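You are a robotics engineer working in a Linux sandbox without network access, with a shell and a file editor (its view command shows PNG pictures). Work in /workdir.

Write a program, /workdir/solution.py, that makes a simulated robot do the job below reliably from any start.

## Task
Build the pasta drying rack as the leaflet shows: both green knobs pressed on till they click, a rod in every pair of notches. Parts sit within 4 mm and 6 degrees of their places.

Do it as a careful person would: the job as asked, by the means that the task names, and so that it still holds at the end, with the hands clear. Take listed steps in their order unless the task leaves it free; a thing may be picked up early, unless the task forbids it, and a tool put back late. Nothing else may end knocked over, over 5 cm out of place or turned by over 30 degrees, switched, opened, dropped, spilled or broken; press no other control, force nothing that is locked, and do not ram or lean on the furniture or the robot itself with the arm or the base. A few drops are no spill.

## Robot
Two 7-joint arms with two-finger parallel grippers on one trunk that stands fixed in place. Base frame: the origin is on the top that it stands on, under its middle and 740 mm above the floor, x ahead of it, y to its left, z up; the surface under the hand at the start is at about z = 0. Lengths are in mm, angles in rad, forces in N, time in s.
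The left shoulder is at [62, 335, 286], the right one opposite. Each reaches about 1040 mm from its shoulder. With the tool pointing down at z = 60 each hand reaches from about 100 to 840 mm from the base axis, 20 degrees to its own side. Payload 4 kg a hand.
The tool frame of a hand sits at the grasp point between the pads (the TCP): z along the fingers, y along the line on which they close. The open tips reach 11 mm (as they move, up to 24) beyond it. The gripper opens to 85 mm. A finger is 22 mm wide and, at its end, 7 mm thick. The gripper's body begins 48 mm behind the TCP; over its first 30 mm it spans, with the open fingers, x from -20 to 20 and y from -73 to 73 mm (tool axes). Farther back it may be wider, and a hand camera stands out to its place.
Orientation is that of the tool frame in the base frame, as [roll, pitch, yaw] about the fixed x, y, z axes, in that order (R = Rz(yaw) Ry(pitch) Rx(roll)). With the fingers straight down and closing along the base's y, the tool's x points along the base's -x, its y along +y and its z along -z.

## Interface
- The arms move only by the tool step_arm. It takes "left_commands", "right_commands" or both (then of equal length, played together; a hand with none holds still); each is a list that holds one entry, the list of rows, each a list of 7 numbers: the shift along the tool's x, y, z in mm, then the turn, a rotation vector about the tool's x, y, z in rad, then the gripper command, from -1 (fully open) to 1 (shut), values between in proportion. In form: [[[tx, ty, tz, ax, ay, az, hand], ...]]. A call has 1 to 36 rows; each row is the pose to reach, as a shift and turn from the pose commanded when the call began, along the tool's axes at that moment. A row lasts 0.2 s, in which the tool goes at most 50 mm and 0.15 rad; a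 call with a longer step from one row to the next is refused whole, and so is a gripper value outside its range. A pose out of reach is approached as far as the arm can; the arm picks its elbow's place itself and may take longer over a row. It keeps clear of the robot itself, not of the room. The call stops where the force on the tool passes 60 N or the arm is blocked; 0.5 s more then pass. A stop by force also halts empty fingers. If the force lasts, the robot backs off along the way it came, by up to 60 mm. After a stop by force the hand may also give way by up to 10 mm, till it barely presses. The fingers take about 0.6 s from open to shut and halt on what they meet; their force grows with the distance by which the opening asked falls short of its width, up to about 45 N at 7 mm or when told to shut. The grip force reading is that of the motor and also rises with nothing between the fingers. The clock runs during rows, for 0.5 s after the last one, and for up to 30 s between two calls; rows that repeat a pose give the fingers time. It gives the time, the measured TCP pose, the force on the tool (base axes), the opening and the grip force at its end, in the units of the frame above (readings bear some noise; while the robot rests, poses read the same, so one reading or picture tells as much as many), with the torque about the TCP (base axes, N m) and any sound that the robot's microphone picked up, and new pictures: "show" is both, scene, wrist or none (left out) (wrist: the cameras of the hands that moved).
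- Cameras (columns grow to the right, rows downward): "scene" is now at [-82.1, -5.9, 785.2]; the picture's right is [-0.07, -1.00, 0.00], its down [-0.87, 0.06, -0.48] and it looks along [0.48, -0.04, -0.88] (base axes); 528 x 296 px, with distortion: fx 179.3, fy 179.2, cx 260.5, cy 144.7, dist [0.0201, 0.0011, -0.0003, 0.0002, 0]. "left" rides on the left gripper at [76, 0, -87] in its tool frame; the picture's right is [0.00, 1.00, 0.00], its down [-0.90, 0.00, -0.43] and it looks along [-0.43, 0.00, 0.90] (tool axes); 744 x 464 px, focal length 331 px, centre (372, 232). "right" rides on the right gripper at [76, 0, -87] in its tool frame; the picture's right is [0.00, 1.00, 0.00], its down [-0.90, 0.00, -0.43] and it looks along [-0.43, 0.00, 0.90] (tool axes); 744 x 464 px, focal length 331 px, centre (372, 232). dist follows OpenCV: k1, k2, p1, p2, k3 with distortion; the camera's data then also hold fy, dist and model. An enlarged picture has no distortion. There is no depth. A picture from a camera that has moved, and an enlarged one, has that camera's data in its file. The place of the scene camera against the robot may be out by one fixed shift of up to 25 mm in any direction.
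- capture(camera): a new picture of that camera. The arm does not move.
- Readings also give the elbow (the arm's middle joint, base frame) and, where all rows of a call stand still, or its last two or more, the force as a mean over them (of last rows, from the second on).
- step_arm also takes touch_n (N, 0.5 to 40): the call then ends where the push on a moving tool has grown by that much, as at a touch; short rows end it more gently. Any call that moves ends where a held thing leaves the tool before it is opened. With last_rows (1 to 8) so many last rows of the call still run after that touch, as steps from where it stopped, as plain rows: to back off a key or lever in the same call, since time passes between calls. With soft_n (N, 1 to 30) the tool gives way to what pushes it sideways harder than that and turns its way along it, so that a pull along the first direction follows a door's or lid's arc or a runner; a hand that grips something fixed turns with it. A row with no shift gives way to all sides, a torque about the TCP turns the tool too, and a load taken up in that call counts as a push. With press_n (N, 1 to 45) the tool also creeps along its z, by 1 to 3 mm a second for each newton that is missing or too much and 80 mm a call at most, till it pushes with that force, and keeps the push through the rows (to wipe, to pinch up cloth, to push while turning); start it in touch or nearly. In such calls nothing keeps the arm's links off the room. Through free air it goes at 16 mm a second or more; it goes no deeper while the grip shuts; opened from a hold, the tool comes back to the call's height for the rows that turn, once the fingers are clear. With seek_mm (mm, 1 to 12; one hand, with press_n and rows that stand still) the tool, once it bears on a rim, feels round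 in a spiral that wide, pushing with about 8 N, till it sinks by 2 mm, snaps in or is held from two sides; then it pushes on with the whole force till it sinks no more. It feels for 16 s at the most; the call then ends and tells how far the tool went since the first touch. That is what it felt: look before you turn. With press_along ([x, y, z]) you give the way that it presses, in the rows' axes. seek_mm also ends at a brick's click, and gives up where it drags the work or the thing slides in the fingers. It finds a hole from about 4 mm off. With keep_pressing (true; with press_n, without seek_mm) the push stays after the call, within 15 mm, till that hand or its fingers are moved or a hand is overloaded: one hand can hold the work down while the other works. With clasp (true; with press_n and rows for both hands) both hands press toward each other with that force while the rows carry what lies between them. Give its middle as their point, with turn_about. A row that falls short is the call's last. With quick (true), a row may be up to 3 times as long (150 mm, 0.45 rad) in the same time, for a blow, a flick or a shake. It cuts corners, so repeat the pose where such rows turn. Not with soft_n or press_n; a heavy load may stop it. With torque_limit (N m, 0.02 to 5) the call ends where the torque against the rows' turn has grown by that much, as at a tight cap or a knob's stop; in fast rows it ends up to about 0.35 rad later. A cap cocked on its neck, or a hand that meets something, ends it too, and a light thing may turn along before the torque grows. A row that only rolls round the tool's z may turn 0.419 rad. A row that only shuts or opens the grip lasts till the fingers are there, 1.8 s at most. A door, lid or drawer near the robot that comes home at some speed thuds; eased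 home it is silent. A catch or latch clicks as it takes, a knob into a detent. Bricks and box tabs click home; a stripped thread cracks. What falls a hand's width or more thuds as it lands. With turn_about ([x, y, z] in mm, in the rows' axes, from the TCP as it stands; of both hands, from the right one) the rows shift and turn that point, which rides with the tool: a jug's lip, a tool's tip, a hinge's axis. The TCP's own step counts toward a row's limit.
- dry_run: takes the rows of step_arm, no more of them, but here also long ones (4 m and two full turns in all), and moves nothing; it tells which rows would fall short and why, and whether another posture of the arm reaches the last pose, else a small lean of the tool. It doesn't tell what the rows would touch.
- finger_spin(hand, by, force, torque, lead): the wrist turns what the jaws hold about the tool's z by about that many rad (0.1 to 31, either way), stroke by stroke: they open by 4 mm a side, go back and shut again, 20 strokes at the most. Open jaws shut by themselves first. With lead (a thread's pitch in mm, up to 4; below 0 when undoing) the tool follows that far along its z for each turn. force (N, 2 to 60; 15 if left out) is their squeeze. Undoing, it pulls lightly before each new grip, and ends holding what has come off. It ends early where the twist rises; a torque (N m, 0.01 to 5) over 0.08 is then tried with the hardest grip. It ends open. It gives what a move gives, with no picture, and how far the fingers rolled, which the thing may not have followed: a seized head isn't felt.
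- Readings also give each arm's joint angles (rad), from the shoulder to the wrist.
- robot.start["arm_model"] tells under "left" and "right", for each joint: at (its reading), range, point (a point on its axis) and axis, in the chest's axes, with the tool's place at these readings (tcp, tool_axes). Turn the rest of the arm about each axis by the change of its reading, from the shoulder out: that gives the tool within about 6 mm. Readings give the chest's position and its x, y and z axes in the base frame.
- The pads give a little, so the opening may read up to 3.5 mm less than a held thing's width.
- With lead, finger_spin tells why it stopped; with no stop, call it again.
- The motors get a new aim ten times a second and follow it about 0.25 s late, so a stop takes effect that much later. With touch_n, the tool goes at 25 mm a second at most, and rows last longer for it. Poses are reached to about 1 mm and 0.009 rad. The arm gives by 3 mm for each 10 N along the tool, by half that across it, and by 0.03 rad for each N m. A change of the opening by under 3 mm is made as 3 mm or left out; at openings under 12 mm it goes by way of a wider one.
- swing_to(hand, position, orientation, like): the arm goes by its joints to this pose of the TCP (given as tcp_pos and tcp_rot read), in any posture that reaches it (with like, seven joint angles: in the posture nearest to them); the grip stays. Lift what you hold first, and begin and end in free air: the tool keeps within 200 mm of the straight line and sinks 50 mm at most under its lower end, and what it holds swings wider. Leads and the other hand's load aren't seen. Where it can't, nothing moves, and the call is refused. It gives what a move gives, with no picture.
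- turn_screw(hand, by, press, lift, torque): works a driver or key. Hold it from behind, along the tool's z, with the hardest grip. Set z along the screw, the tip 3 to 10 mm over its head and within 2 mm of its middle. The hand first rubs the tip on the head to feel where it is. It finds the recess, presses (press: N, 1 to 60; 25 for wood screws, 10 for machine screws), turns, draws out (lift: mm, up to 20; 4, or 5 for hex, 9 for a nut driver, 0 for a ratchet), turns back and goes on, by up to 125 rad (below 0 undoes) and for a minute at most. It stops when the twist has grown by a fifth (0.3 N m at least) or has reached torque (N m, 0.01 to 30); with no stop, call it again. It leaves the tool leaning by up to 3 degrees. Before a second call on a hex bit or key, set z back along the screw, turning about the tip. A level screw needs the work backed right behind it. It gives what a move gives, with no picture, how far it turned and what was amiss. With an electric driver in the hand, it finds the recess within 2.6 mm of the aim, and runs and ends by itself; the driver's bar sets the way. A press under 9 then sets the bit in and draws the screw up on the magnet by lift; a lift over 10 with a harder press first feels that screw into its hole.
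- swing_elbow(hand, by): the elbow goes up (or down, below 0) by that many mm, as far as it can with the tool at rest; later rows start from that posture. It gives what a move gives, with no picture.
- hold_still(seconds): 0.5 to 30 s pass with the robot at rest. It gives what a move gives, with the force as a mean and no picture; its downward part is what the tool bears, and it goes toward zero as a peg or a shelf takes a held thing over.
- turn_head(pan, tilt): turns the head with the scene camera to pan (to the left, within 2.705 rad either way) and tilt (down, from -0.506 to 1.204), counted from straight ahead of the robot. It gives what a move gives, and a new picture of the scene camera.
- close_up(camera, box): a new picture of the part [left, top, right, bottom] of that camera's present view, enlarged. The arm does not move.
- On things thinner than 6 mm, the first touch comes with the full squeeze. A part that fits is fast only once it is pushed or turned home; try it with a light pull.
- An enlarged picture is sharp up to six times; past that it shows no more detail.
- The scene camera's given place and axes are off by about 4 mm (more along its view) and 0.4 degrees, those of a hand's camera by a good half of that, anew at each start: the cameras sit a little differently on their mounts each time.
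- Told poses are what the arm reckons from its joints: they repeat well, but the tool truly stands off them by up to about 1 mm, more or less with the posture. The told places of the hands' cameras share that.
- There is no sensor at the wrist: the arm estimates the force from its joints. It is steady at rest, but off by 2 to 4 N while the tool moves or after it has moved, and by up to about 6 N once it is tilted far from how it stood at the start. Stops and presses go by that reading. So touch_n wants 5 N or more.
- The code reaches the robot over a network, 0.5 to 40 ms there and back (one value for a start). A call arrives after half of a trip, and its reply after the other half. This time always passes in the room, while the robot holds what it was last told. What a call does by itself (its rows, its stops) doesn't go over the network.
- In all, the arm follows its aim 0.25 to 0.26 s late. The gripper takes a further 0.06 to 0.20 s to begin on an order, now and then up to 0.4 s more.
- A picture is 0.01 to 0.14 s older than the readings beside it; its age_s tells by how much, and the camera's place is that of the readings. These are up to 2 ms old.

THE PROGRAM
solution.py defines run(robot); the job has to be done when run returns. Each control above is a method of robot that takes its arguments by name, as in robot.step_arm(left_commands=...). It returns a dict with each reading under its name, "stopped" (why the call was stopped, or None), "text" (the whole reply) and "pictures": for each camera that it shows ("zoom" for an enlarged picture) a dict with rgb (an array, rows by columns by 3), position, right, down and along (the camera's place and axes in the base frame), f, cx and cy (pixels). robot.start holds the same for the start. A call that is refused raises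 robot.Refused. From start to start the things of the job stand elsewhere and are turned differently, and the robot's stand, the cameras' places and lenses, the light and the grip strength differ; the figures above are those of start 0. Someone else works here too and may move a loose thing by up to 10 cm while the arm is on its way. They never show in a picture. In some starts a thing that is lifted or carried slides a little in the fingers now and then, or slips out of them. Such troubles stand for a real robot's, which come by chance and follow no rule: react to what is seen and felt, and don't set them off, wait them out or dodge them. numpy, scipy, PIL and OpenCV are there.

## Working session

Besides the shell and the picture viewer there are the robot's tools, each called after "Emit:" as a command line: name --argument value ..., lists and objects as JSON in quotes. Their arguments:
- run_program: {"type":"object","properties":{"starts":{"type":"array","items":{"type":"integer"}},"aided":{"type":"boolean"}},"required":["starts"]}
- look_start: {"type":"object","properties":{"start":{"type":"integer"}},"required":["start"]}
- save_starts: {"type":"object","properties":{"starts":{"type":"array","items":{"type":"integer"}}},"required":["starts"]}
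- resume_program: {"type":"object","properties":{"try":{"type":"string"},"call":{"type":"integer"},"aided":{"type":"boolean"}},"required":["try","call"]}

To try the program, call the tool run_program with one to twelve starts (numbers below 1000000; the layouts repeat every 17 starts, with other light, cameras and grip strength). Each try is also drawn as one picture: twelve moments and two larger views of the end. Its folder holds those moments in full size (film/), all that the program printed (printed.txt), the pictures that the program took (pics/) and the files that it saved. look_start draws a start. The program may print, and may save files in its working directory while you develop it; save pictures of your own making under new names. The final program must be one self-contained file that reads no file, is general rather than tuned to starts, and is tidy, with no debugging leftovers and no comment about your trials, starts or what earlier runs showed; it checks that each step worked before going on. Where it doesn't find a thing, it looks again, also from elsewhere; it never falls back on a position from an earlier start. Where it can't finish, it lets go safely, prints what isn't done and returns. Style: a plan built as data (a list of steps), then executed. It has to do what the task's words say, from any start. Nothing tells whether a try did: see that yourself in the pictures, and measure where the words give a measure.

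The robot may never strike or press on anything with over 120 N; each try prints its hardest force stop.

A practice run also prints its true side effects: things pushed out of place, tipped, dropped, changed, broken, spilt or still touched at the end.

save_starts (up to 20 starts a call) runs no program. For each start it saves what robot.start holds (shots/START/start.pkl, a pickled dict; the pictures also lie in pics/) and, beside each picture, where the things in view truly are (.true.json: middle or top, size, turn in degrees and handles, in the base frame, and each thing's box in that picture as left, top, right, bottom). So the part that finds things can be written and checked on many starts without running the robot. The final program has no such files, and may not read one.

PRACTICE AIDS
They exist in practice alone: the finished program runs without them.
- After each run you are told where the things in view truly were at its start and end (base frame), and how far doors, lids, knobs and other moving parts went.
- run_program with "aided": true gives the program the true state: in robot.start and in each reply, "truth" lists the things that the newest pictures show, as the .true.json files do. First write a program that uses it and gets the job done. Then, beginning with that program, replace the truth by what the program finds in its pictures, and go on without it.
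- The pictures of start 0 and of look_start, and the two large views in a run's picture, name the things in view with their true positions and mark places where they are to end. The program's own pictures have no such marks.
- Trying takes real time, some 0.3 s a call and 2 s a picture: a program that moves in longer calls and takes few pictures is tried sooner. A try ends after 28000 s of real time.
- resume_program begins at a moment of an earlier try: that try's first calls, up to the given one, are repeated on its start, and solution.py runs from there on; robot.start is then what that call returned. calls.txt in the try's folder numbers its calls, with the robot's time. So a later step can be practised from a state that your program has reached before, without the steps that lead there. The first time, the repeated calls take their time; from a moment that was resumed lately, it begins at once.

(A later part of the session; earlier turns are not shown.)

```bash
cd /workdir && cat src/e_search.py src/f_hand.py
```

```text
# ----------------------------------------------------------------------------
# Finding things anywhere on the table
# ----------------------------------------------------------------------------

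CELL = 2.5
TABLE_AREA = np.array([(-80.0, -780.0), (660.0, 780.0)])
QUARTER = np.pi / 2
LOW_FLOORS = {"base": [0], "post": [5], "arm": [5], "bar": [5], "knob": [4], "rod": [20, 4]}


@dataclass(eq=False)
class Rest:
    """One way for a thing to lie, how likely it is, and the turns about the vertical that its footprint leaves open."""
    kind: str
    turn: np.ndarray
    odds: float = 1.0
    headings: tuple = (0.0,)

    def placed(self, x, y, floor, heading):
        """The thing's pose with its middle over the point and its lowest point on the floor."""
        shape = SHAPES[self.kind]
        middle = apply(self.turn, np.mean(shape.parts[0].bounds, axis=0))
        bottom = apply(self.turn, np.concatenate(shape.hulls))[:, 2].min()
        return shift(x, y, floor) @ spin(Z, heading) @ shift(-middle[0], -middle[1], -bottom) @ self.turn

    @property
    def size(self):
        return np.ptp(apply(self.turn, np.concatenate(SHAPES[self.kind].parts[0].hulls)), axis=0)


BOTH_WAYS = (0.0, np.pi)
RESTS = [Rest("base", np.eye(4)),
         Rest("post", np.eye(4), 1.0, (0.0, 0.52, 1.05)),
         Rest("post", spin(Y, QUARTER), 0.75, BOTH_WAYS),
         Rest("arm", np.eye(4)),
         Rest("arm", spin(X, QUARTER), 0.75, BOTH_WAYS),
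         Rest("arm", spin(X, np.pi), 0.75),
         Rest("arm", spin(Y, QUARTER), 0.5, tuple(np.arange(12) * np.pi / 6)),
         Rest("bar", np.eye(4)),
         Rest("bar", spin(X, QUARTER), 0.6),
         Rest("knob", np.eye(4)),
         Rest("knob", spin(Y, 1.42), 0.9, tuple(np.arange(10) * np.pi / 5)),
         Rest("knob", spin(X, np.pi), 0.8),
         Rest("rod", np.eye(4))]


class Overview:
    """Pictures laid together as if seen from straight above."""

    def __init__(self, views, area, known=()):
        self.views, self.origin = views, area[0]
        self.size = tuple(((area[1] - area[0]) / CELL).astype(int))
        self.open = [view.unhidden(known) for view in views]
        self.votes = {}

    def slice(self, colour, height):
        """From -1 to 1 for each cell: whether the pictures show this colour where it would be at this height."""
        if colour not in self.votes:
            self.votes[colour] = [np.dstack([(2 * view.like(colour) - 1) * mask, mask]).astype(np.float32)
                                  for view, mask in zip(self.views, self.open)]
        total = 0
        for view, votes in zip(self.views, self.votes[colour]):
            plane = inverse(view.camera)[:3] @ np.array([[CELL, 0, self.origin[0]], [0, CELL, self.origin[1]], [0, 0, height], [0, 0, 1]])
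            lens = np.array([[view.focal, 0, view.centre[0]], [0, view.focal, view.centre[1]], [0, 0, 1]])
            total = total + cv2.warpPerspective(votes, lens @ plane, self.size, flags=cv2.INTER_LINEAR | cv2.WARP_INVERSE_MAP)
        return total[..., 0] / (total[..., 1] + 0.3)

    def patches(self, colour, heights, length, width, count):
        """The likeliest places (x, y, heading) of patches of this colour and size that stand out from their surroundings."""
        votes = np.mean([self.slice(colour, height) for height in heights], axis=0)
        reach = int(np.hypot(length, width) / 2 / CELL) + 7
        dy, dx = np.mgrid[-reach:reach + 1, -reach:reach + 1] * CELL
        headings = np.arange(0, np.pi, 0.05 if length > 2 * width else 4)
        scores = []
        for heading in headings:
            along, across = dx * np.cos(heading) + dy * np.sin(heading), dy * np.cos(heading) - dx * np.sin(heading)
            outside = np.maximum(np.abs(along) - length / 2, np.abs(across) - width / 2)
            inner, ring = ramp(-outside, 0, CELL), (outside > 4) & (outside < 12)
            kernel = inner / inner.sum() - 0.5 * ring / ring.sum()
            scores.append(cv2.filter2D(votes, -1, kernel.astype(np.float32), borderType=cv2.BORDER_CONSTANT))
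        best, heading = np.max(scores, axis=0), headings[np.argmax(scores, axis=0)]
        found = []
        while len(found) < count and best.max() > 0.25:
            row, column = np.unravel_index(best.argmax(), best.shape)
            found.append((*(self.origin + CELL * np.array([column, row])), heading[row, column]))
            blank = ((float(column), float(row)), (1.3 * length / CELL, (width + 22) / CELL), float(np.degrees(heading[row, column])))
            cv2.fillConvexPoly(best, cv2.boxPoints(blank).astype(np.int32), 0)
        return found


def best_views(views, shape, place, others=(), count=4):
    """The views that show most of the shape."""
    worth = [sum(len(t.points) for t in trace(view, shape, place, others)) for view in views]
    return [views[k] for k in np.argsort(worth)[::-1][:count] if worth[k] > 10]


def same_thing(a, b):
    """Whether two things of one material take up much the same room."""
    if a.shape.parts[0].colour != b.shape.parts[0].colour:
        return False
    near = cdist(*(apply(thing.pose, part_spheres(thing.shape)[:, :3]) * [1, 1, 0.5] for thing in (a, b))) < 17
    return max(near.any(axis=0).mean(), near.any(axis=1).mean()) > 0.5


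def fit_resting(thing, views, others):
    """Fits a thing that stands or lies on something, keeping it level but for the slope of a long one."""
    lying = thing.is_long and abs(thing.axis[2]) < 0.7
    frame = shift(*thing.middle) @ spin(Z, np.arctan2(thing.axis[1], thing.axis[0]))
    sigma = [6, 6, 2.5, 0.002, 0.03, 0.08] if lying else [6, 6, 2.5, 0.002, 0.002, 0.3]
    return fit(thing.shape, thing.pose, views, sigma, 9, others, frame)


def slid(thing, distances):
    """The thing as it is and, if it is long, moved along its length: its ends are all that shows such a move."""
    return [Thing(thing.kind, shift(*thing.axis * d) @ thing.pose) for d in [0, *distances] if thing.is_long or d == 0]


def sightings(views, wanted, known, area, floors):
    """Fits of each wanted kind, in each way it can lie, wherever the views show a patch of its colour and size."""
    overview = Overview(views, area, known)
    for rest in (rest for rest in RESTS if wanted.get(rest.kind)):
        shape, (length, width, height) = SHAPES[rest.kind], rest.size
        for floor in floors[rest.kind]:
            heights = floor + height * np.array([0.25, 0.5, 0.75] if height > 50 else [0.6])
            for x, y, heading in overview.patches(shape.parts[0].colour, heights, length, width, wanted[rest.kind] + 3):
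                starts = [rest.placed(x, y, floor, heading + turn) for turn in rest.headings]
                chosen = best_views(views, shape, starts[0], known)
                for start in starts if chosen else ():
                    yield rest, fit_resting(Thing(rest.kind, start), chosen, known)


def search(views, wanted, known=(), area=TABLE_AREA, floors=LOW_FLOORS):
    """Up to so many things of each kind that the views show, other than the known ones."""
    merit = {}
    for rest, result in sorted(sightings(views, wanted, known, area, floors), key=lambda s: -s[0].odds * s[1].evidence):
        thing = Thing(rest.kind, result.pose)
        if result.support > 0.55 and result.fill > 0.3 and not any(same_thing(thing, other) for other in [*known, *merit]):
            merit[thing] = result.support + 0.5 * rest.odds
            DEBUG('sight', thing, result)
    ranked = sorted(merit, key=merit.get, reverse=True)
    return [thing for kind, count in wanted.items() for thing in [t for t in ranked if t.kind == kind][:count]]


def find_leaflet(views):
    """The leaflet, which leans back from a long white strip on the table; None if it isn't seen."""
    shape, fits = SHAPES["leaflet"], [Fit(None)]
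    for x, y, heading in Overview(views, TABLE_AREA).patches("marble", [3], 420, 14, 4):
        away = heading + (np.pi if x * np.sin(heading) - y * np.cos(heading) > 0 else 0)
        foot = shift(x, y) @ spin(Z, away) @ shift(y=-6)
        fits.append(fit(shape, foot @ spin(X, np.pi / 3), views, [15, 8, 1, 0.02, 0.002, 0.04], 14, frame=foot))
    best = max(fits, key=lambda result: result.evidence)
    DEBUG('fit', 'leaflet', best)
    return Thing("leaflet", best.pose) if best.support > 0.4 else None


def find_base(cameras, views, known=()):
    """The base, with the cameras calibrated on it; None if it isn't seen."""
    before = [camera.correction for camera in cameras]
    for _, result in sorted(sightings(views, {"base": 1}, known, TABLE_AREA, LOW_FLOORS), key=lambda item: -item[1].evidence)[:2]:
        base = Thing("base", result.pose)
        calibrate(cameras, views, base, known)
        verdict = judge(base.shape, base.pose, views, known)
        DEBUG('fit', 'base', verdict)
        if verdict.support > 0.6:
            return base
        for camera, correction in zip(cameras, before):
            camera.correction = correction
    return None
# ----------------------------------------------------------------------------
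# One arm with its gripper and camera
# ----------------------------------------------------------------------------

FULL_OPENING = 85.0


class Hand:
    """Moves one arm in base-frame poses and takes pictures with its camera."""

    def __init__(self, robot, name, readings):
        self.robot, self.name, self.readings = robot, name, readings
        chest = pose(readings["chest position"], np.array(readings["chest axes"], float).T)
        self.arm = Kinematics(readings["arm_model"][name], chest)
        self.side = np.sign(self.arm.shoulder[1])
        self.aim = self.pose
        self.opening = min(self.width, FULL_OPENING)
        self.camera = Camera(table_tint(readings["pictures"][name]["rgb"]))
        self.held, self.grasp, self.grip = None, None, None
        self.heard = ""

    @property
    def pose(self):
        turn = Rotation.from_euler("xyz", self.readings[self.name + "_tcp_rot"]).as_matrix()
        return pose(self.readings[self.name + "_tcp_pos"], turn)

    @property
    def joints(self):
        return np.array(self.readings[self.name + "_joint angles"], float)

    @property
    def width(self):
        return float(self.readings[self.name + "_width"])

    @property
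    def force(self):
        return np.array(self.readings[self.name + "_force"], float)

    def note(self, reply, aim=None):
        """Keeps the readings of a reply; returns why the call stopped, if it did."""
        self.readings.update({key: value for key, value in reply.items() if key != "pictures"})
        self.heard += reply["text"]
        DEBUG('reply', self, reply)
        if aim is not None:
            distance, angle = gap(aim, self.pose)
            self.aim = self.pose if reply["stopped"] or distance > 2.5 or angle > 0.02 else aim
        return reply["stopped"]

    def is_at(self, target):
        distance, angle = gap(target, self.pose)
        return distance < 4 and angle < 0.03

    def row(self, target):
        change = inverse(self.aim) @ target
        return [*change[:3, 3].tolist(), *turn_of(change).tolist(), 1 - 2 * self.opening / FULL_OPENING]

    def play(self, rows, aim, **options):
        return self.note(self.robot.step_arm(**{self.name + "_commands": [rows]}, **options), aim)

    def follow(self, poses, **options):
        """Moves through the poses, a row for each; returns why it stopped, if it did."""
        poses = list(poses)
        while poses:
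            rows, last = [], self.aim
            while poses and len(rows) < 34 and gap(self.aim, last)[1] < 2.6:
                distance, angle = gap(last, poses[0])
                share = 1 / max(distance / 48, angle / 0.145, 1)
                last = poses.pop(0) if share == 1 else blend(last, poses[0], share)
                rows.append(self.row(last))
            stopped = self.play(rows, last, **options)
            if stopped or not self.is_at(last):
                return stopped
        return None

    def go(self, target, speed=40.0, rest=0, **options):
        """A straight move, at speed mm a row; returns why it stopped, if it did."""
        distance, angle = gap(self.aim, target)
        count = int(max(distance / speed, angle / 0.12)) + 1
        return self.follow([blend(self.aim, target, k / count) for k in range(1, count + 1)] + [target] * rest, **options)

    def move(self, target, speed=40.0, rest=0):
        """A straight move that has to get there."""
        if self.go(target, speed, rest) or not self.is_at(target):
            raise Trouble("a move fell short")

    def swing(self, target, joints):
        """A move by the joints, into the posture nearest to the given one."""
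        angles = Rotation.from_matrix(target[:3, :3]).as_euler("xyz")
        try:
            reply = self.robot.swing_to(hand=self.name, position=target[:3, 3].tolist(),
                                        orientation=angles.tolist(), like=joints.tolist())
        except self.robot.Refused as refusal:
            raise Trouble("the arm found no way") from refusal
        if self.note(reply, target):
            raise Trouble("a move was stopped")

    def can_reach(self, targets):
        """The posture in which the arm, going on from its present one, reaches the last target; None if it can't."""
        joints = self.joints[None]
        for target in targets:
            joints, reached = self.arm.polish(target[None], joints, rounds=8)
            if not reached[0] or self.arm.slack(joints)[0] < 0.05:
                return None
        return joints[0]

    def set_opening(self, opening):
        self.opening = opening
        return self.go(self.aim, rest=2)

    def press(self, force, direction, rows=5, **options):
        """Creeps along a base-frame direction till it pushes with this force."""
        along = (self.aim[:3, :3].T @ direction).tolist()
        stopped = self.play([self.row(self.aim)] * rows, None, press_n=force, press_along=along, **options)
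        self.aim = self.pose
        return stopped

    def wait(self, seconds=0.5):
        self.note(self.robot.hold_still(seconds=seconds))

    def look(self):
        """A picture taken at rest."""
        self.wait()
        return View(self.robot.capture(camera=self.name)["pictures"][self.name], self.width, self.camera)

    def zoom(self, view, points, margin=8.0):
        """An enlarged picture of these points, with a margin in mm; None if they are out of the picture."""
        points = np.atleast_2d(points)
        pixels = view.project(points)
        if not view.inside(pixels.mean(axis=0), -10):
            return None
        pad = margin * view.focal / view.depth(points).min()
        share = np.clip(((np.ptp(pixels, axis=0) + 2 * pad) / view.size).max(), 1 / 5, 0.8)
        half = view.size * share / 2
        centre = np.clip((pixels.min(axis=0) + pixels.max(axis=0)) / 2, half, view.size - half)
        box = np.r_[centre - half, centre + half]
        zoomed = View(self.robot.close_up(camera=self.name, box=box.tolist())["pictures"]["zoom"], self.width, self.camera)
        zoomed.table = view.table + [0, 0, exposure_step(view, zoomed, box)]
        return zoomed
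```

```bash
cd /workdir && cat src/g_motion.py src/h_plan.py src/i_workshop.py
```

```text
# ----------------------------------------------------------------------------
# Moving without touching anything
# ----------------------------------------------------------------------------

TRAVEL_MARGIN = 25.0
SWIVELS = np.array([0.0, -0.45, 0.45])
TRUNK = np.r_[np.linspace((0, 0, 0, 48), (0, 0, 180, 48), 7), np.linspace((-15, 0, 220, 48), (-82, 0, 785, 70), 10)]


def hand_spheres(width):
    """Spheres (x, y, z, radius) round the fingers, the gripper, its camera and the wrist, in the tool frame."""
    half, tip = width / 2, fingertip(width)
    finger = np.concatenate(
        [np.linspace((x, half + 3.5, tip - 3.5, 3.5), (x, half + 3.5, tip - 35, 3.5), 5) for x in (-7.5, 0, 7.5)]
        + [np.linspace((x, half + 9.5, tip - 11, 5), (x, half + 9.5, tip - 41, 5), 4) for x in (-3.5, 3.5)]
        + [np.linspace((x, half + 20, tip - 51, 14), (x, 58, -76, 16), 4) for x in (-4, 4)]
        + [[(x, half + y, tip, 0) for x in (-11, 11) for y in (0, 7)], [(0, 14, -68, 21), (0, 34, -78, 22)]])
    body = np.concatenate([np.linspace((0, 0, -110, 42), (0, 0, -275, 48), 6), [(0, 0, -WRIST_TO_TCP, 60)],
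                           [(-40, 0, -96, 21), (-40, 0, -112, 21), (58, 0, -104, 19), (76, 0, -99, 20), (88, 0, -101, 20)],
                           np.linspace((56, -28, -151, 26), (56, 28, -151, 26), 3)])
    return np.r_[finger, finger * [1, -1, 1, 1], body]


def part_spheres(shape):
    """Spheres along the longest axis of a part."""
    low, high = shape.bounds
    half = (high - low) / 2
    radius = np.linalg.norm(np.sort(half)[:2])
    along = np.eye(3)[half.argmax()] * max(half.max() - 0.6 * radius, 0)
    count = int(half.max() / 7) + 1
    return np.c_[np.linspace(low + half - along, low + half + along, count), np.full(count, radius)]


def carried(tools, spheres):
    """The spheres, given in the tool frame, at each of the tool poses."""
    centres = spheres[:, :3] @ tools[:, :3, :3].transpose(0, 2, 1) + tools[:, None, :3, 3]
    return np.concatenate([centres, np.broadcast_to(spheres[:, 3:], (*centres.shape[:2], 1))], axis=2)


def link_spheres(points):
    """Spheres round the upper arm and the forearm, from each posture's joint points."""
    shoulder, elbow, wrist = (np.c_[points[:, j], np.full(len(points), r)] for j, r in ((1, 60), (3, 58), (5, 50)))
    return np.stack([*np.linspace(shoulder, elbow, 7)[2:], *np.linspace(elbow, wrist, 6)[1:-1]], axis=1)


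def stand_spheres(hand):
    """Spheres round the fixed stand of an arm and its shoulder."""
    x, y, z = hand.arm.shoulder
    return np.r_[np.linspace((x, y, 0, 54), (x, y, z - 90, 54), 7), [(x, y, z - 15, 82)]]


def clearance(spheres, things, balls=None):
    """For each set of spheres, its least distance from the things and from other spheres."""
    centres = spheres[..., :3].reshape(-1, 3)
    least = np.full(len(centres), np.inf)
    for thing in things:
        least = np.minimum(least, thing.shape.distance(apply(inverse(thing.pose), centres)))
    if balls is not None:
        least = np.minimum(least, (cdist(centres, balls[:, :3]) - balls[:, 3]).min(axis=1))
    return (least.reshape(spheres.shape[:-1]) - spheres[..., 3]).min(axis=-1)


def lowest(spheres):
    return (spheres[..., 2] - spheres[..., 3]).min(axis=-1)


class Arms:
    """Both arms among the things on the table."""

    def __init__(self, robot):
        readings = dict(robot.start)
        self.hands = [Hand(robot, name, readings) for name in HANDS]
        self.things = [Thing("unseen", np.eye(4)), Thing("wall", np.eye(4))]
        self.stands = np.concatenate([TRUNK] + [stand_spheres(hand) for hand in self.hands])
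        self.random = np.random.default_rng(0)

    def other(self, hand):
        return self.hands[hand is self.hands[0]]

    def obstacles(self, *ignored):
        return [thing for thing in self.things if thing not in ignored]

    def load(self, hand):
        """Spheres round the hand and what it holds, in the tool frame."""
        spheres = hand_spheres(hand.width if hand.held else hand.opening)
        return np.r_[spheres, carried(hand.grip[None], part_spheres(hand.held.shape))[0]] if hand.held else spheres

    def room(self, hand, joints):
        """How far the arm and its load are, in each posture, from the table, the things and the rest of the robot."""
        other, things = self.other(hand), self.obstacles(hand.held)
        tools, points, _ = other.arm.forward(other.joints[None])
        rest = np.r_[link_spheres(points)[0], carried(tools, self.load(other)[-16:])[0], carried(tools, np.array([[0, 0, -40, 80]]))[0]]
        tools, points, _ = hand.arm.forward(joints)
        load = carried(tools, self.load(hand))
        return np.min([clearance(load, things, np.r_[rest, self.stands]), lowest(load) - BOARD_TOP,
                       clearance(link_spheres(points), things, np.r_[rest, TRUNK, stand_spheres(other)])], axis=0)

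    def postures(self, hand, paths):
        """For each short path of tool poses: the best posture at its start, and a cost (infinite without one)."""
        count, length = paths.shape[:2]
        paths, swivels = np.repeat(paths, len(SWIVELS), axis=0), np.tile(SWIVELS, count)
        first, slack = hand.arm.solve(paths[:, 0], swivels)
        joints = first.copy()
        for k in range(length):
            alive = np.flatnonzero(slack > 0.06)
            if len(alive):
                joints[alive], reached = hand.arm.polish(paths[alive, k], joints[alive], rounds=4)
                links = link_spheres(hand.arm.forward(joints[alive])[1])
                free = clearance(links, self.obstacles(hand.held), np.r_[TRUNK, stand_spheres(self.other(hand))]) > 20
                slack[alive] = np.where(reached & free, np.minimum(slack[alive], hand.arm.slack(joints[alive])), -1)
        cost = np.where(slack > 0.06, 8 * np.maximum(0.35 - slack, 0) + 1.5 * np.abs(swivels), np.inf).reshape(count, -1)
        best = cost.argmin(axis=1)
        return first.reshape(count, -1, 7)[np.arange(count), best], cost.min(axis=1)

    def between(self, hand, start, end, speed, turn_speed):
        """Postures on the line between two postures, so many mm and rad of the tool apart at most."""
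        tools = hand.arm.forward(np.linspace(start, end, 9))[0]
        steps = np.array([gap(a, b) for a, b in zip(tools, tools[1:])]) / [speed, turn_speed]
        return np.linspace(start, end, int(8 * steps.max()) + 2)

    def detours(self, hand, ends):
        """Free postures above the two ends and scattered round the way between them."""
        lifts = [(share, (0, 0, height)) for share in (0, 1) for height in (50, 110, 170, 230, 290, 350)]
        scattered = zip(self.random.uniform(-0.3, 1.3, 200).clip(0, 1), self.random.uniform((-170, -170, 0), (170, 170, 330), (200, 3)))
        shares, moves = (np.array(column) for column in zip(*lifts, *scattered))
        joints = ends[0] + shares[:, None] * (ends[1] - ends[0])
        tools = hand.arm.forward(joints)[0]
        tools[:, :3, 3] += moves
        tools[-100:, :3, :3] = Rotation.from_rotvec(self.random.normal(0, 0.2, (100, 3))).as_matrix() @ tools[-100:, :3, :3]
        joints, reached = hand.arm.polish(tools, joints)
        joints = joints[reached & (hand.arm.slack(joints) > 0.08) & (tools[:, 2, 3] < 620)]
        return joints[self.room(hand, joints) > TRAVEL_MARGIN] if len(joints) else joints

    def route(self, hand, goal):
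        """Postures that lead from the present one to the goal, clear of everything; None if none are found."""
        ends = np.array([hand.joints, goal])
        end_points, end_room = hand.arm.forward(ends)[0][:, :3, 3], self.room(hand, ends)
        allowed = np.minimum(0.7 * end_room, end_room - 3)

        def free(start, end):
            joints = self.between(hand, start, end, 15, 0.07)
            travelled = cdist(hand.arm.forward(joints)[0][:, :3, 3], end_points)
            wanted = np.minimum((allowed + 0.15 * np.maximum(travelled - 15, 0)).min(axis=1), TRAVEL_MARGIN)
            return (self.room(hand, joints) >= wanted).all()

        if free(*ends):
            return ends
        nodes = np.r_[ends, self.detours(hand, ends)]
        points = hand.arm.forward(nodes)[0][:, :3, 3]
        cost, cleared = cdist(points, points) / 200 + cdist(nodes, nodes) + 0.8, set()
        for _ in range(250):
            previous = dijkstra(cost, indices=1, return_predecessors=True)[1]
            if previous[0] < 0:
                return None
            path = [0]
            while path[-1] != 1:
                path.append(previous[path[-1]])
            for a, b in zip(path, path[1:]):
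                if (a, b) not in cleared and not free(nodes[a], nodes[b]):
                    cost[a, b] = cost[b, a] = 0
                    break
                cleared.add((a, b))
            else:
                return nodes[path]
        return None

    def travel(self, hand, target, joints=None, onward=()):
        """Takes the tool to the target through free air, into a posture from which it can reach the onward poses."""
        if joints is None:
            (joints,), (cost,) = self.postures(hand, np.array([[target, *onward]]))
            if not np.isfinite(cost):
                raise Trouble("a pose is out of reach")
        distance, angle = gap(hand.pose, target)
        near = distance < 260 and angle < 0.6 and hand.can_reach([target, *onward]) is not None
        route = self.route(hand, hand.can_reach([target]) if near else joints)
        if route is None:
            raise Trouble("there is no free way")
        DEBUG('route', hand, route)
        for leg, (start, end) in enumerate(zip(route, route[1:]), 2):
            tools = hand.arm.forward(self.between(hand, start, end, 40, 0.125))[0]
            if leg == len(route):
                tools[-1] = target
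            if hand.follow(tools[1:]):
                raise Trouble("a move was stopped")
            if not hand.is_at(tools[-1]):
                hand.swing(tools[-1], end)
        if hand.can_reach(onward or [target]) is None:
            hand.swing(target, joints)

    def park(self, hand):
        """Takes a hand out of the other one's way."""
        spot = tool_down((130, 670 * hand.side, 400), 0.6 * hand.side)
        if not hand.is_at(spot):
            self.travel(hand, spot)

    def rate(self, hand, paths, opening, ignored, floor):
        """For each path of tool poses: a cost (infinite if the hand would touch or not reach), and its first posture."""
        spheres = carried(paths.reshape(-1, 4, 4), hand_spheres(opening))
        room = clearance(spheres, self.obstacles(*ignored), self.stands).reshape(len(paths), -1).min(axis=1)
        height = lowest(spheres).reshape(len(paths), -1).min(axis=1)
        free = (room > 0.5) & (height > floor + 0.8)
        cost, joints = np.full(len(paths), np.inf), np.zeros((len(paths), 7))
        if free.any():
            joints[free], cost[free] = self.postures(hand, paths[free])
        turning = 0.12 * np.abs(joints - hand.joints)[:, 4:].max(axis=1)
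        return cost + 4 * ramp(-room, -14, 0) + 0.7 * (height < BOARD_TOP + 1) + turning, joints
# ----------------------------------------------------------------------------
# How each kind of part is handled, and the plan
# ----------------------------------------------------------------------------


@dataclass(eq=False)
class Grasp:
    """The pads close along the frame's y over the point (x, z), the finger tips reaching depth beyond it.

    A grasp that is not final serves only to set the part down in a better way.
    """
    point: tuple
    depth: float
    width: float
    lean: float = 0.0
    cost: float = 0.0
    final: bool = True
    frame: np.ndarray = field(default_factory=lambda: np.eye(4))

    @property
    def tool(self):
        """The tool's pose in the part's frame."""
        return (self.frame @ shift(self.point[0], 0, self.point[1]) @ TOOL_DOWN @ spin(Y, self.lean)
                @ shift(z=self.depth - fingertip(self.width)))

    @property
    def opening(self):
        return self.width + 13


def end_grasps(width, height):
    """Slanting grasps near the end of a stick, from each of its four sides."""
    return [Grasp((92, 10 - (height, width)[k % 2] / 2 + 5), 8, (width, height)[k % 2], 0.87, 1.0, False,
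                  shift(z=height / 2) @ spin(X, k * QUARTER)) for k in range(4)]


@dataclass
class Handling:
    """grasps: the ways to hold a part. symmetry: how many turns about its z leave it as it is.
    entry: how far above its seat it meets its mates. play: how far off it may be and still go in.
    looks: where it is held (toward the camera, aside, above the seat) while the camera sees it and its mates.
    marks: its own points that are looked at closely. rests: how to set it down, the better way first.
    push: the force by which it is felt to be home. drop: from how far above its seat it is let go instead.
    """
    grasps: list
    symmetry: int
    entry: float
    play: float
    looks: list
    marks: list
    rests: list
    push: float = 10.0
    drop: float = 0.0

    @property
    def turns(self):
        return [spin(Z, 2 * np.pi * k / self.symmetry) for k in range(self.symmetry)]


UPRIGHT, ON_END = np.eye(4), spin(Y, -QUARTER)
HANDLING = {
    "post": Handling(
        [Grasp((0, 192), 8.4, 24), Grasp((0, 190), 9, 24, 0.26, 1.0), Grasp((0, 190), 9, 24, -0.26, 0.8),
         Grasp((0, 190), 9, 24, -0.44, 1.6), Grasp((-3, 180), 7, 24, -0.61, 2.5), Grasp((-3, 140), 8, 24, -0.8, 1.0, False)],
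        symmetry=4, entry=30, play=2.0, looks=[(-15, 25, 75), (0, 0, 45)], marks=[(0, 0, 0), (0, 0, 60)], rests=[UPRIGHT]),
    "arm": Handling(
        [Grasp((0, 13), 8.6, 22), Grasp((57, 13), 8.6, 22, 0, 0.5), Grasp((92, 13), 8.6, 22, 0, 1.8),
         *(Grasp((x, 13), 7, 22, lean, 1.2 + x / 60) for x in (0, 57, 92) for lean in (-0.35, 0.35)), *end_grasps(22, 26)],
        symmetry=2, entry=49.5, play=2.0, looks=[(0, -35, 85), (0, 32, 62)], marks=[(-30, 0, 26), (0, 0, 26)],
        rests=[UPRIGHT, ON_END]),
    "bar": Handling(
        [Grasp((-30, 6), 3.4, 22), Grasp((-60, 6), 3.4, 22, 0, 0.8), Grasp((-30, 6), 1, 22, 0.3, 1.5),
         Grasp((-30, 6), 1, 22, -0.3, 1.5), Grasp((30, 6), 3.4, 22, 0, 0.5, False), *end_grasps(22, 12)],
        symmetry=2, entry=23.5, play=1.3, looks=[(-190, -28, 55), (0, 28, 36)], marks=[(-120, 0, 12), (-95, 0, 12)],
        rests=[UPRIGHT, ON_END], push=8.0),
    "knob": Handling(
        [Grasp((0, 20), 13.6, 25), Grasp((0, 20), 11, 25, 0.35, 1.5), Grasp((0, 20), 11, 25, -0.35, 1.5),
         Grasp((-2.6, 18), 7.5, 25, -0.61, 1.0, False), Grasp((0, 3), 4.5, 18, -2.18, 1.0, False)],
        symmetry=24, entry=11, play=1.2, looks=[(-60, 0, 48), (0, 0, 39)], marks=[(0, 0, 5), (0, 0, 21)],
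        rests=[UPRIGHT, spin(Y, 1.42)], push=6.0),
    "rod": Handling(
        [Grasp((-50, 0), 7, 12), Grasp((-50, 0), 4.5, 12, 0, 0.6), Grasp((-70, 0), 4.5, 12, 0, 1.2),
         *(Grasp((-50, 0), 1.8, 12, lean, 2.5) for lean in (-0.3, 0.3)), Grasp((20, 0), 4.5, 12, 0, 0.5, False)],
        symmetry=2, entry=10, play=2.0, looks=[(-200, 0, 65), (0, 0, 40)], marks=[(-135, 0, 0), (-110, 0, 0)],
        rests=[UPRIGHT], push=6.0, drop=2.5),
}


@dataclass
class Step:
    """A part of this kind goes to this point of its mate, or midway between these points of its two mates."""
    name: str
    kind: str
    mates: tuple
    point: tuple
    turn: float = 0.0
    clicks: bool = False

    def mouths(self, built):
        """Where the part first meets each mate."""
        return np.array([apply(built[mate].pose, self.point + HANDLING[self.kind].entry * Z) for mate in self.mates])

    def goal(self, built):
        mouths = self.mouths(built)
        heading = yaw_of(built["base"].pose) if len(mouths) == 1 else np.arctan2(*(mouths[1] - mouths[0])[1::-1])
        return shift(*mouths.mean(axis=0) - HANDLING[self.kind].entry * Z) @ spin(Z, heading + self.turn)


# The rods go to the two sides by turns, so that the rack stays balanced.
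PLAN = [
    Step("post 1", "post", ("base",), (-POST_SPAN, 0, SLAB_TOP)),
    Step("post 2", "post", ("base",), (POST_SPAN, 0, SLAB_TOP)),
    Step("arm 1", "arm", ("post 1",), (0, 0, SHOULDER), turn=QUARTER),
    Step("arm 2", "arm", ("post 2",), (0, 0, SHOULDER), turn=QUARTER),
    Step("tie bar", "bar", ("post 1", "post 2"), (0, 0, SHOULDER + ARM_HEIGHT)),
    Step("knob 1", "knob", ("post 1",), (0, 0, SHOULDER + ARM_HEIGHT + BAR_HEIGHT + 0.5), clicks=True),
    Step("knob 2", "knob", ("post 2",), (0, 0, SHOULDER + ARM_HEIGHT + BAR_HEIGHT + 0.5), clicks=True),
    *(Step(f"rod {number}", "rod", ("arm 1", "arm 2"), (notch, 0, NOTCH_FLOOR + ROD_RADIUS))
      for number, notch in enumerate(sorted(NOTCHES, key=abs), 1)),
]
# ----------------------------------------------------------------------------
# Keeping track of where everything is
# ----------------------------------------------------------------------------

# Where the left hand looks from (x, y, z, heading); the right hand mirrors it.
VANTAGES = [(300, 560, 380, 1.57), (410, 350, 370, 1.57), (400, 330, 380, 0), (250, 130, 380, 1.0), (400, 90, 370, -1.57)]
MORE_VANTAGES = [(450, 600, 400, 0.6), (330, 450, 420, -0.7), (470, 180, 400, 0.3), (150, 60, 420, 0.5), (330, 0, 430, -2.2)]
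RACK_TOP = SLAB_TOP + SHOULDER + ARM_HEIGHT
HIGH_FLOORS = {"post": [24], "arm": [24], "bar": [24, RACK_TOP], "knob": [24, RACK_TOP + 6], "rod": [34, RACK_TOP - 5]}


class Workshop(Arms):
    """The arms, with what they know of the rack and of the loose parts."""

    def __init__(self, robot):
        super().__init__(robot)
        self.built = {}
        self.views = []

    def loose(self, kind):
        taken = [*self.built.values(), *(hand.held for hand in self.hands)]
        return [thing for thing in self.things if thing.kind == kind and thing not in taken]

    def missing(self):
        """How many parts of each kind are unaccounted for."""
        counts = {kind: sum(step.kind == kind for step in PLAN) - sum(t.kind == kind for t in self.things) for kind in HANDLING}
        return {kind: count for kind, count in counts.items() if count > 0}

    def around(self, *ignored):
        """The things that may hide another in a picture."""
        held = [hand.held for hand in self.hands]
        return [thing for thing in self.obstacles(*ignored, *held) if thing.kind not in ("unseen", "wall")]

    def look(self, hand, *targets, margin=14.0):
        """A picture, and an enlarged one of each set of points that it shows."""
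        view = hand.look()
        zooms = [hand.zoom(view, points, margin) for points in targets]
        return [view] + [zoom for zoom in zooms if zoom is not None]

    def tour(self, vantages):
        """Pictures from the vantage points of both hands."""
        views = []
        for hand in sorted(self.hands, key=lambda hand: (hand.held is not None, hand.side)):
            self.park(self.other(hand))
            rise = max((self.load(hand)[:, 2:].sum(axis=1)).max() - 60, 0)
            for x, y, z, heading in vantages if hand.side > 0 else vantages[::-1]:
                hand.opening = 0 if hand.held else 24
                try:
                    self.travel(hand, tool_down((x, y * hand.side, z + rise), heading * hand.side))
                except Trouble:
                    continue
                views.append(hand.look())
                views[-1].load = [Thing(hand.held.kind, hand.pose @ hand.grip)] if hand.held else []
        return views

    def survey(self):
        """Finds everything anew; where something isn't seen, looks from other places too."""
        self.views = []
        for vantages in (VANTAGES, MORE_VANTAGES):
            self.views += self.tour(vantages)
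            if self.find_rack():
                self.find_parts()
                if not self.missing():
                    return
        if not self.built:
            raise Trouble("the base isn't seen")

    def find_rack(self):
        """Finds the base, and on it what has been built."""
        if not self.built:
            base = find_base([hand.camera for hand in self.hands], self.views)
            self.built = {"base": base} if base else {}
            return base is not None
        base, *parts = self.built.values()
        places = [base.pose] + [result.pose for _, result in sightings(self.views, {"base": 1}, (), TABLE_AREA, LOW_FLOORS)]
        trials = []
        for place in places:
            place = place if abs(wrap(yaw_of(place) - yaw_of(base.pose))) < QUARTER else place @ spin(Z, np.pi)
            level = shift(*place[:2, 3]) @ spin(Z, yaw_of(place))
            moved = [Thing(part.kind, level @ inverse(base.pose) @ part.pose) for part in parts]
            trials.append(fit(base.shape, level, self.views, [5, 5, 0.3, 0.001, 0.001, 0.03], 7, moved))
        best = max(trials, key=lambda result: result.evidence)
        DEBUG('fit', 'base again', best)
        if best.support < 0.5:
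            return False
        change = best.pose @ inverse(base.pose)
        for thing in self.built.values():
            thing.pose = change @ thing.pose
        for step in PLAN:
            part = self.built.get(step.name)
            if part:
                others = [thing for thing in self.built.values() if thing is not part]
                result = fit(part.shape, part.pose, best_views(self.views, part.shape, part.pose, others),
                             [3, 3, 1.5, 0.01, 0.01, 0.03], 6, others)
                DEBUG('fit', step.name + ' again', result)
                if result.support < 0.42 or not all(mate in self.built for mate in step.mates):
                    del self.built[step.name]
        return True

    def find_parts(self):
        """Finds the leaflet and the loose parts."""
        fixtures = [thing for thing in self.things if thing.kind in ("wall", "holder", "leaflet")]
        leaflet = find_leaflet(self.views)
        if leaflet:
            fixtures = [thing for thing in fixtures if thing.kind != "leaflet"] + [leaflet]
        self.things = fixtures + list(self.built.values()) + [hand.held for hand in self.hands if hand.held]
        for floors in (LOW_FLOORS, HIGH_FLOORS):
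            if self.missing():
                self.things += search(self.views, self.missing(), self.around(), floors=floors)
        if not any(thing.kind == "holder" for thing in self.things):
            self.things += [Thing("holder", post.pose.copy()) for post in self.loose("post") if post.axis[2] > 0.9]
        DEBUG('things', self)

    def tune_cameras(self):
        """Calibrates the hand cameras finely, on the base seen from close by and from several sides."""
        base, views = self.built["base"], list(self.views)
        for hand in self.hands:
            self.park(self.other(hand))
            headings = np.arange(-np.pi, np.pi, 0.26)
            poses = np.array([tool_down((*base.pose[:2, 3], 190), heading) @ shift(x=-15) for heading in headings])
            cost, joints = self.rate(hand, poses[:, None], hand.opening, (), 0)
            cost[self.room(hand, joints) < TRAVEL_MARGIN] = np.inf
            usable = [k for k in np.argsort(joints[:, 6]) if cost[k] < cost.min() + 1.5]
            for k in dict.fromkeys(usable[::max(len(usable) // 3, 1)][:3] + usable[-1:]):
                try:
                    self.travel(hand, poses[k], joints[k])
                except Trouble:
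                    continue
                views.append(hand.look())
        result = fit(base.shape, base.pose, views[len(self.views):], [3, 3, 0.3, 0.001, 0.001, 0.02], 5, self.around(base))
        if result.support < 0.5:
            raise Trouble("the base isn't where it was")
        calibrate([hand.camera for hand in self.hands], views, base, self.around(base))
        DEBUG('cameras', self, views)
```

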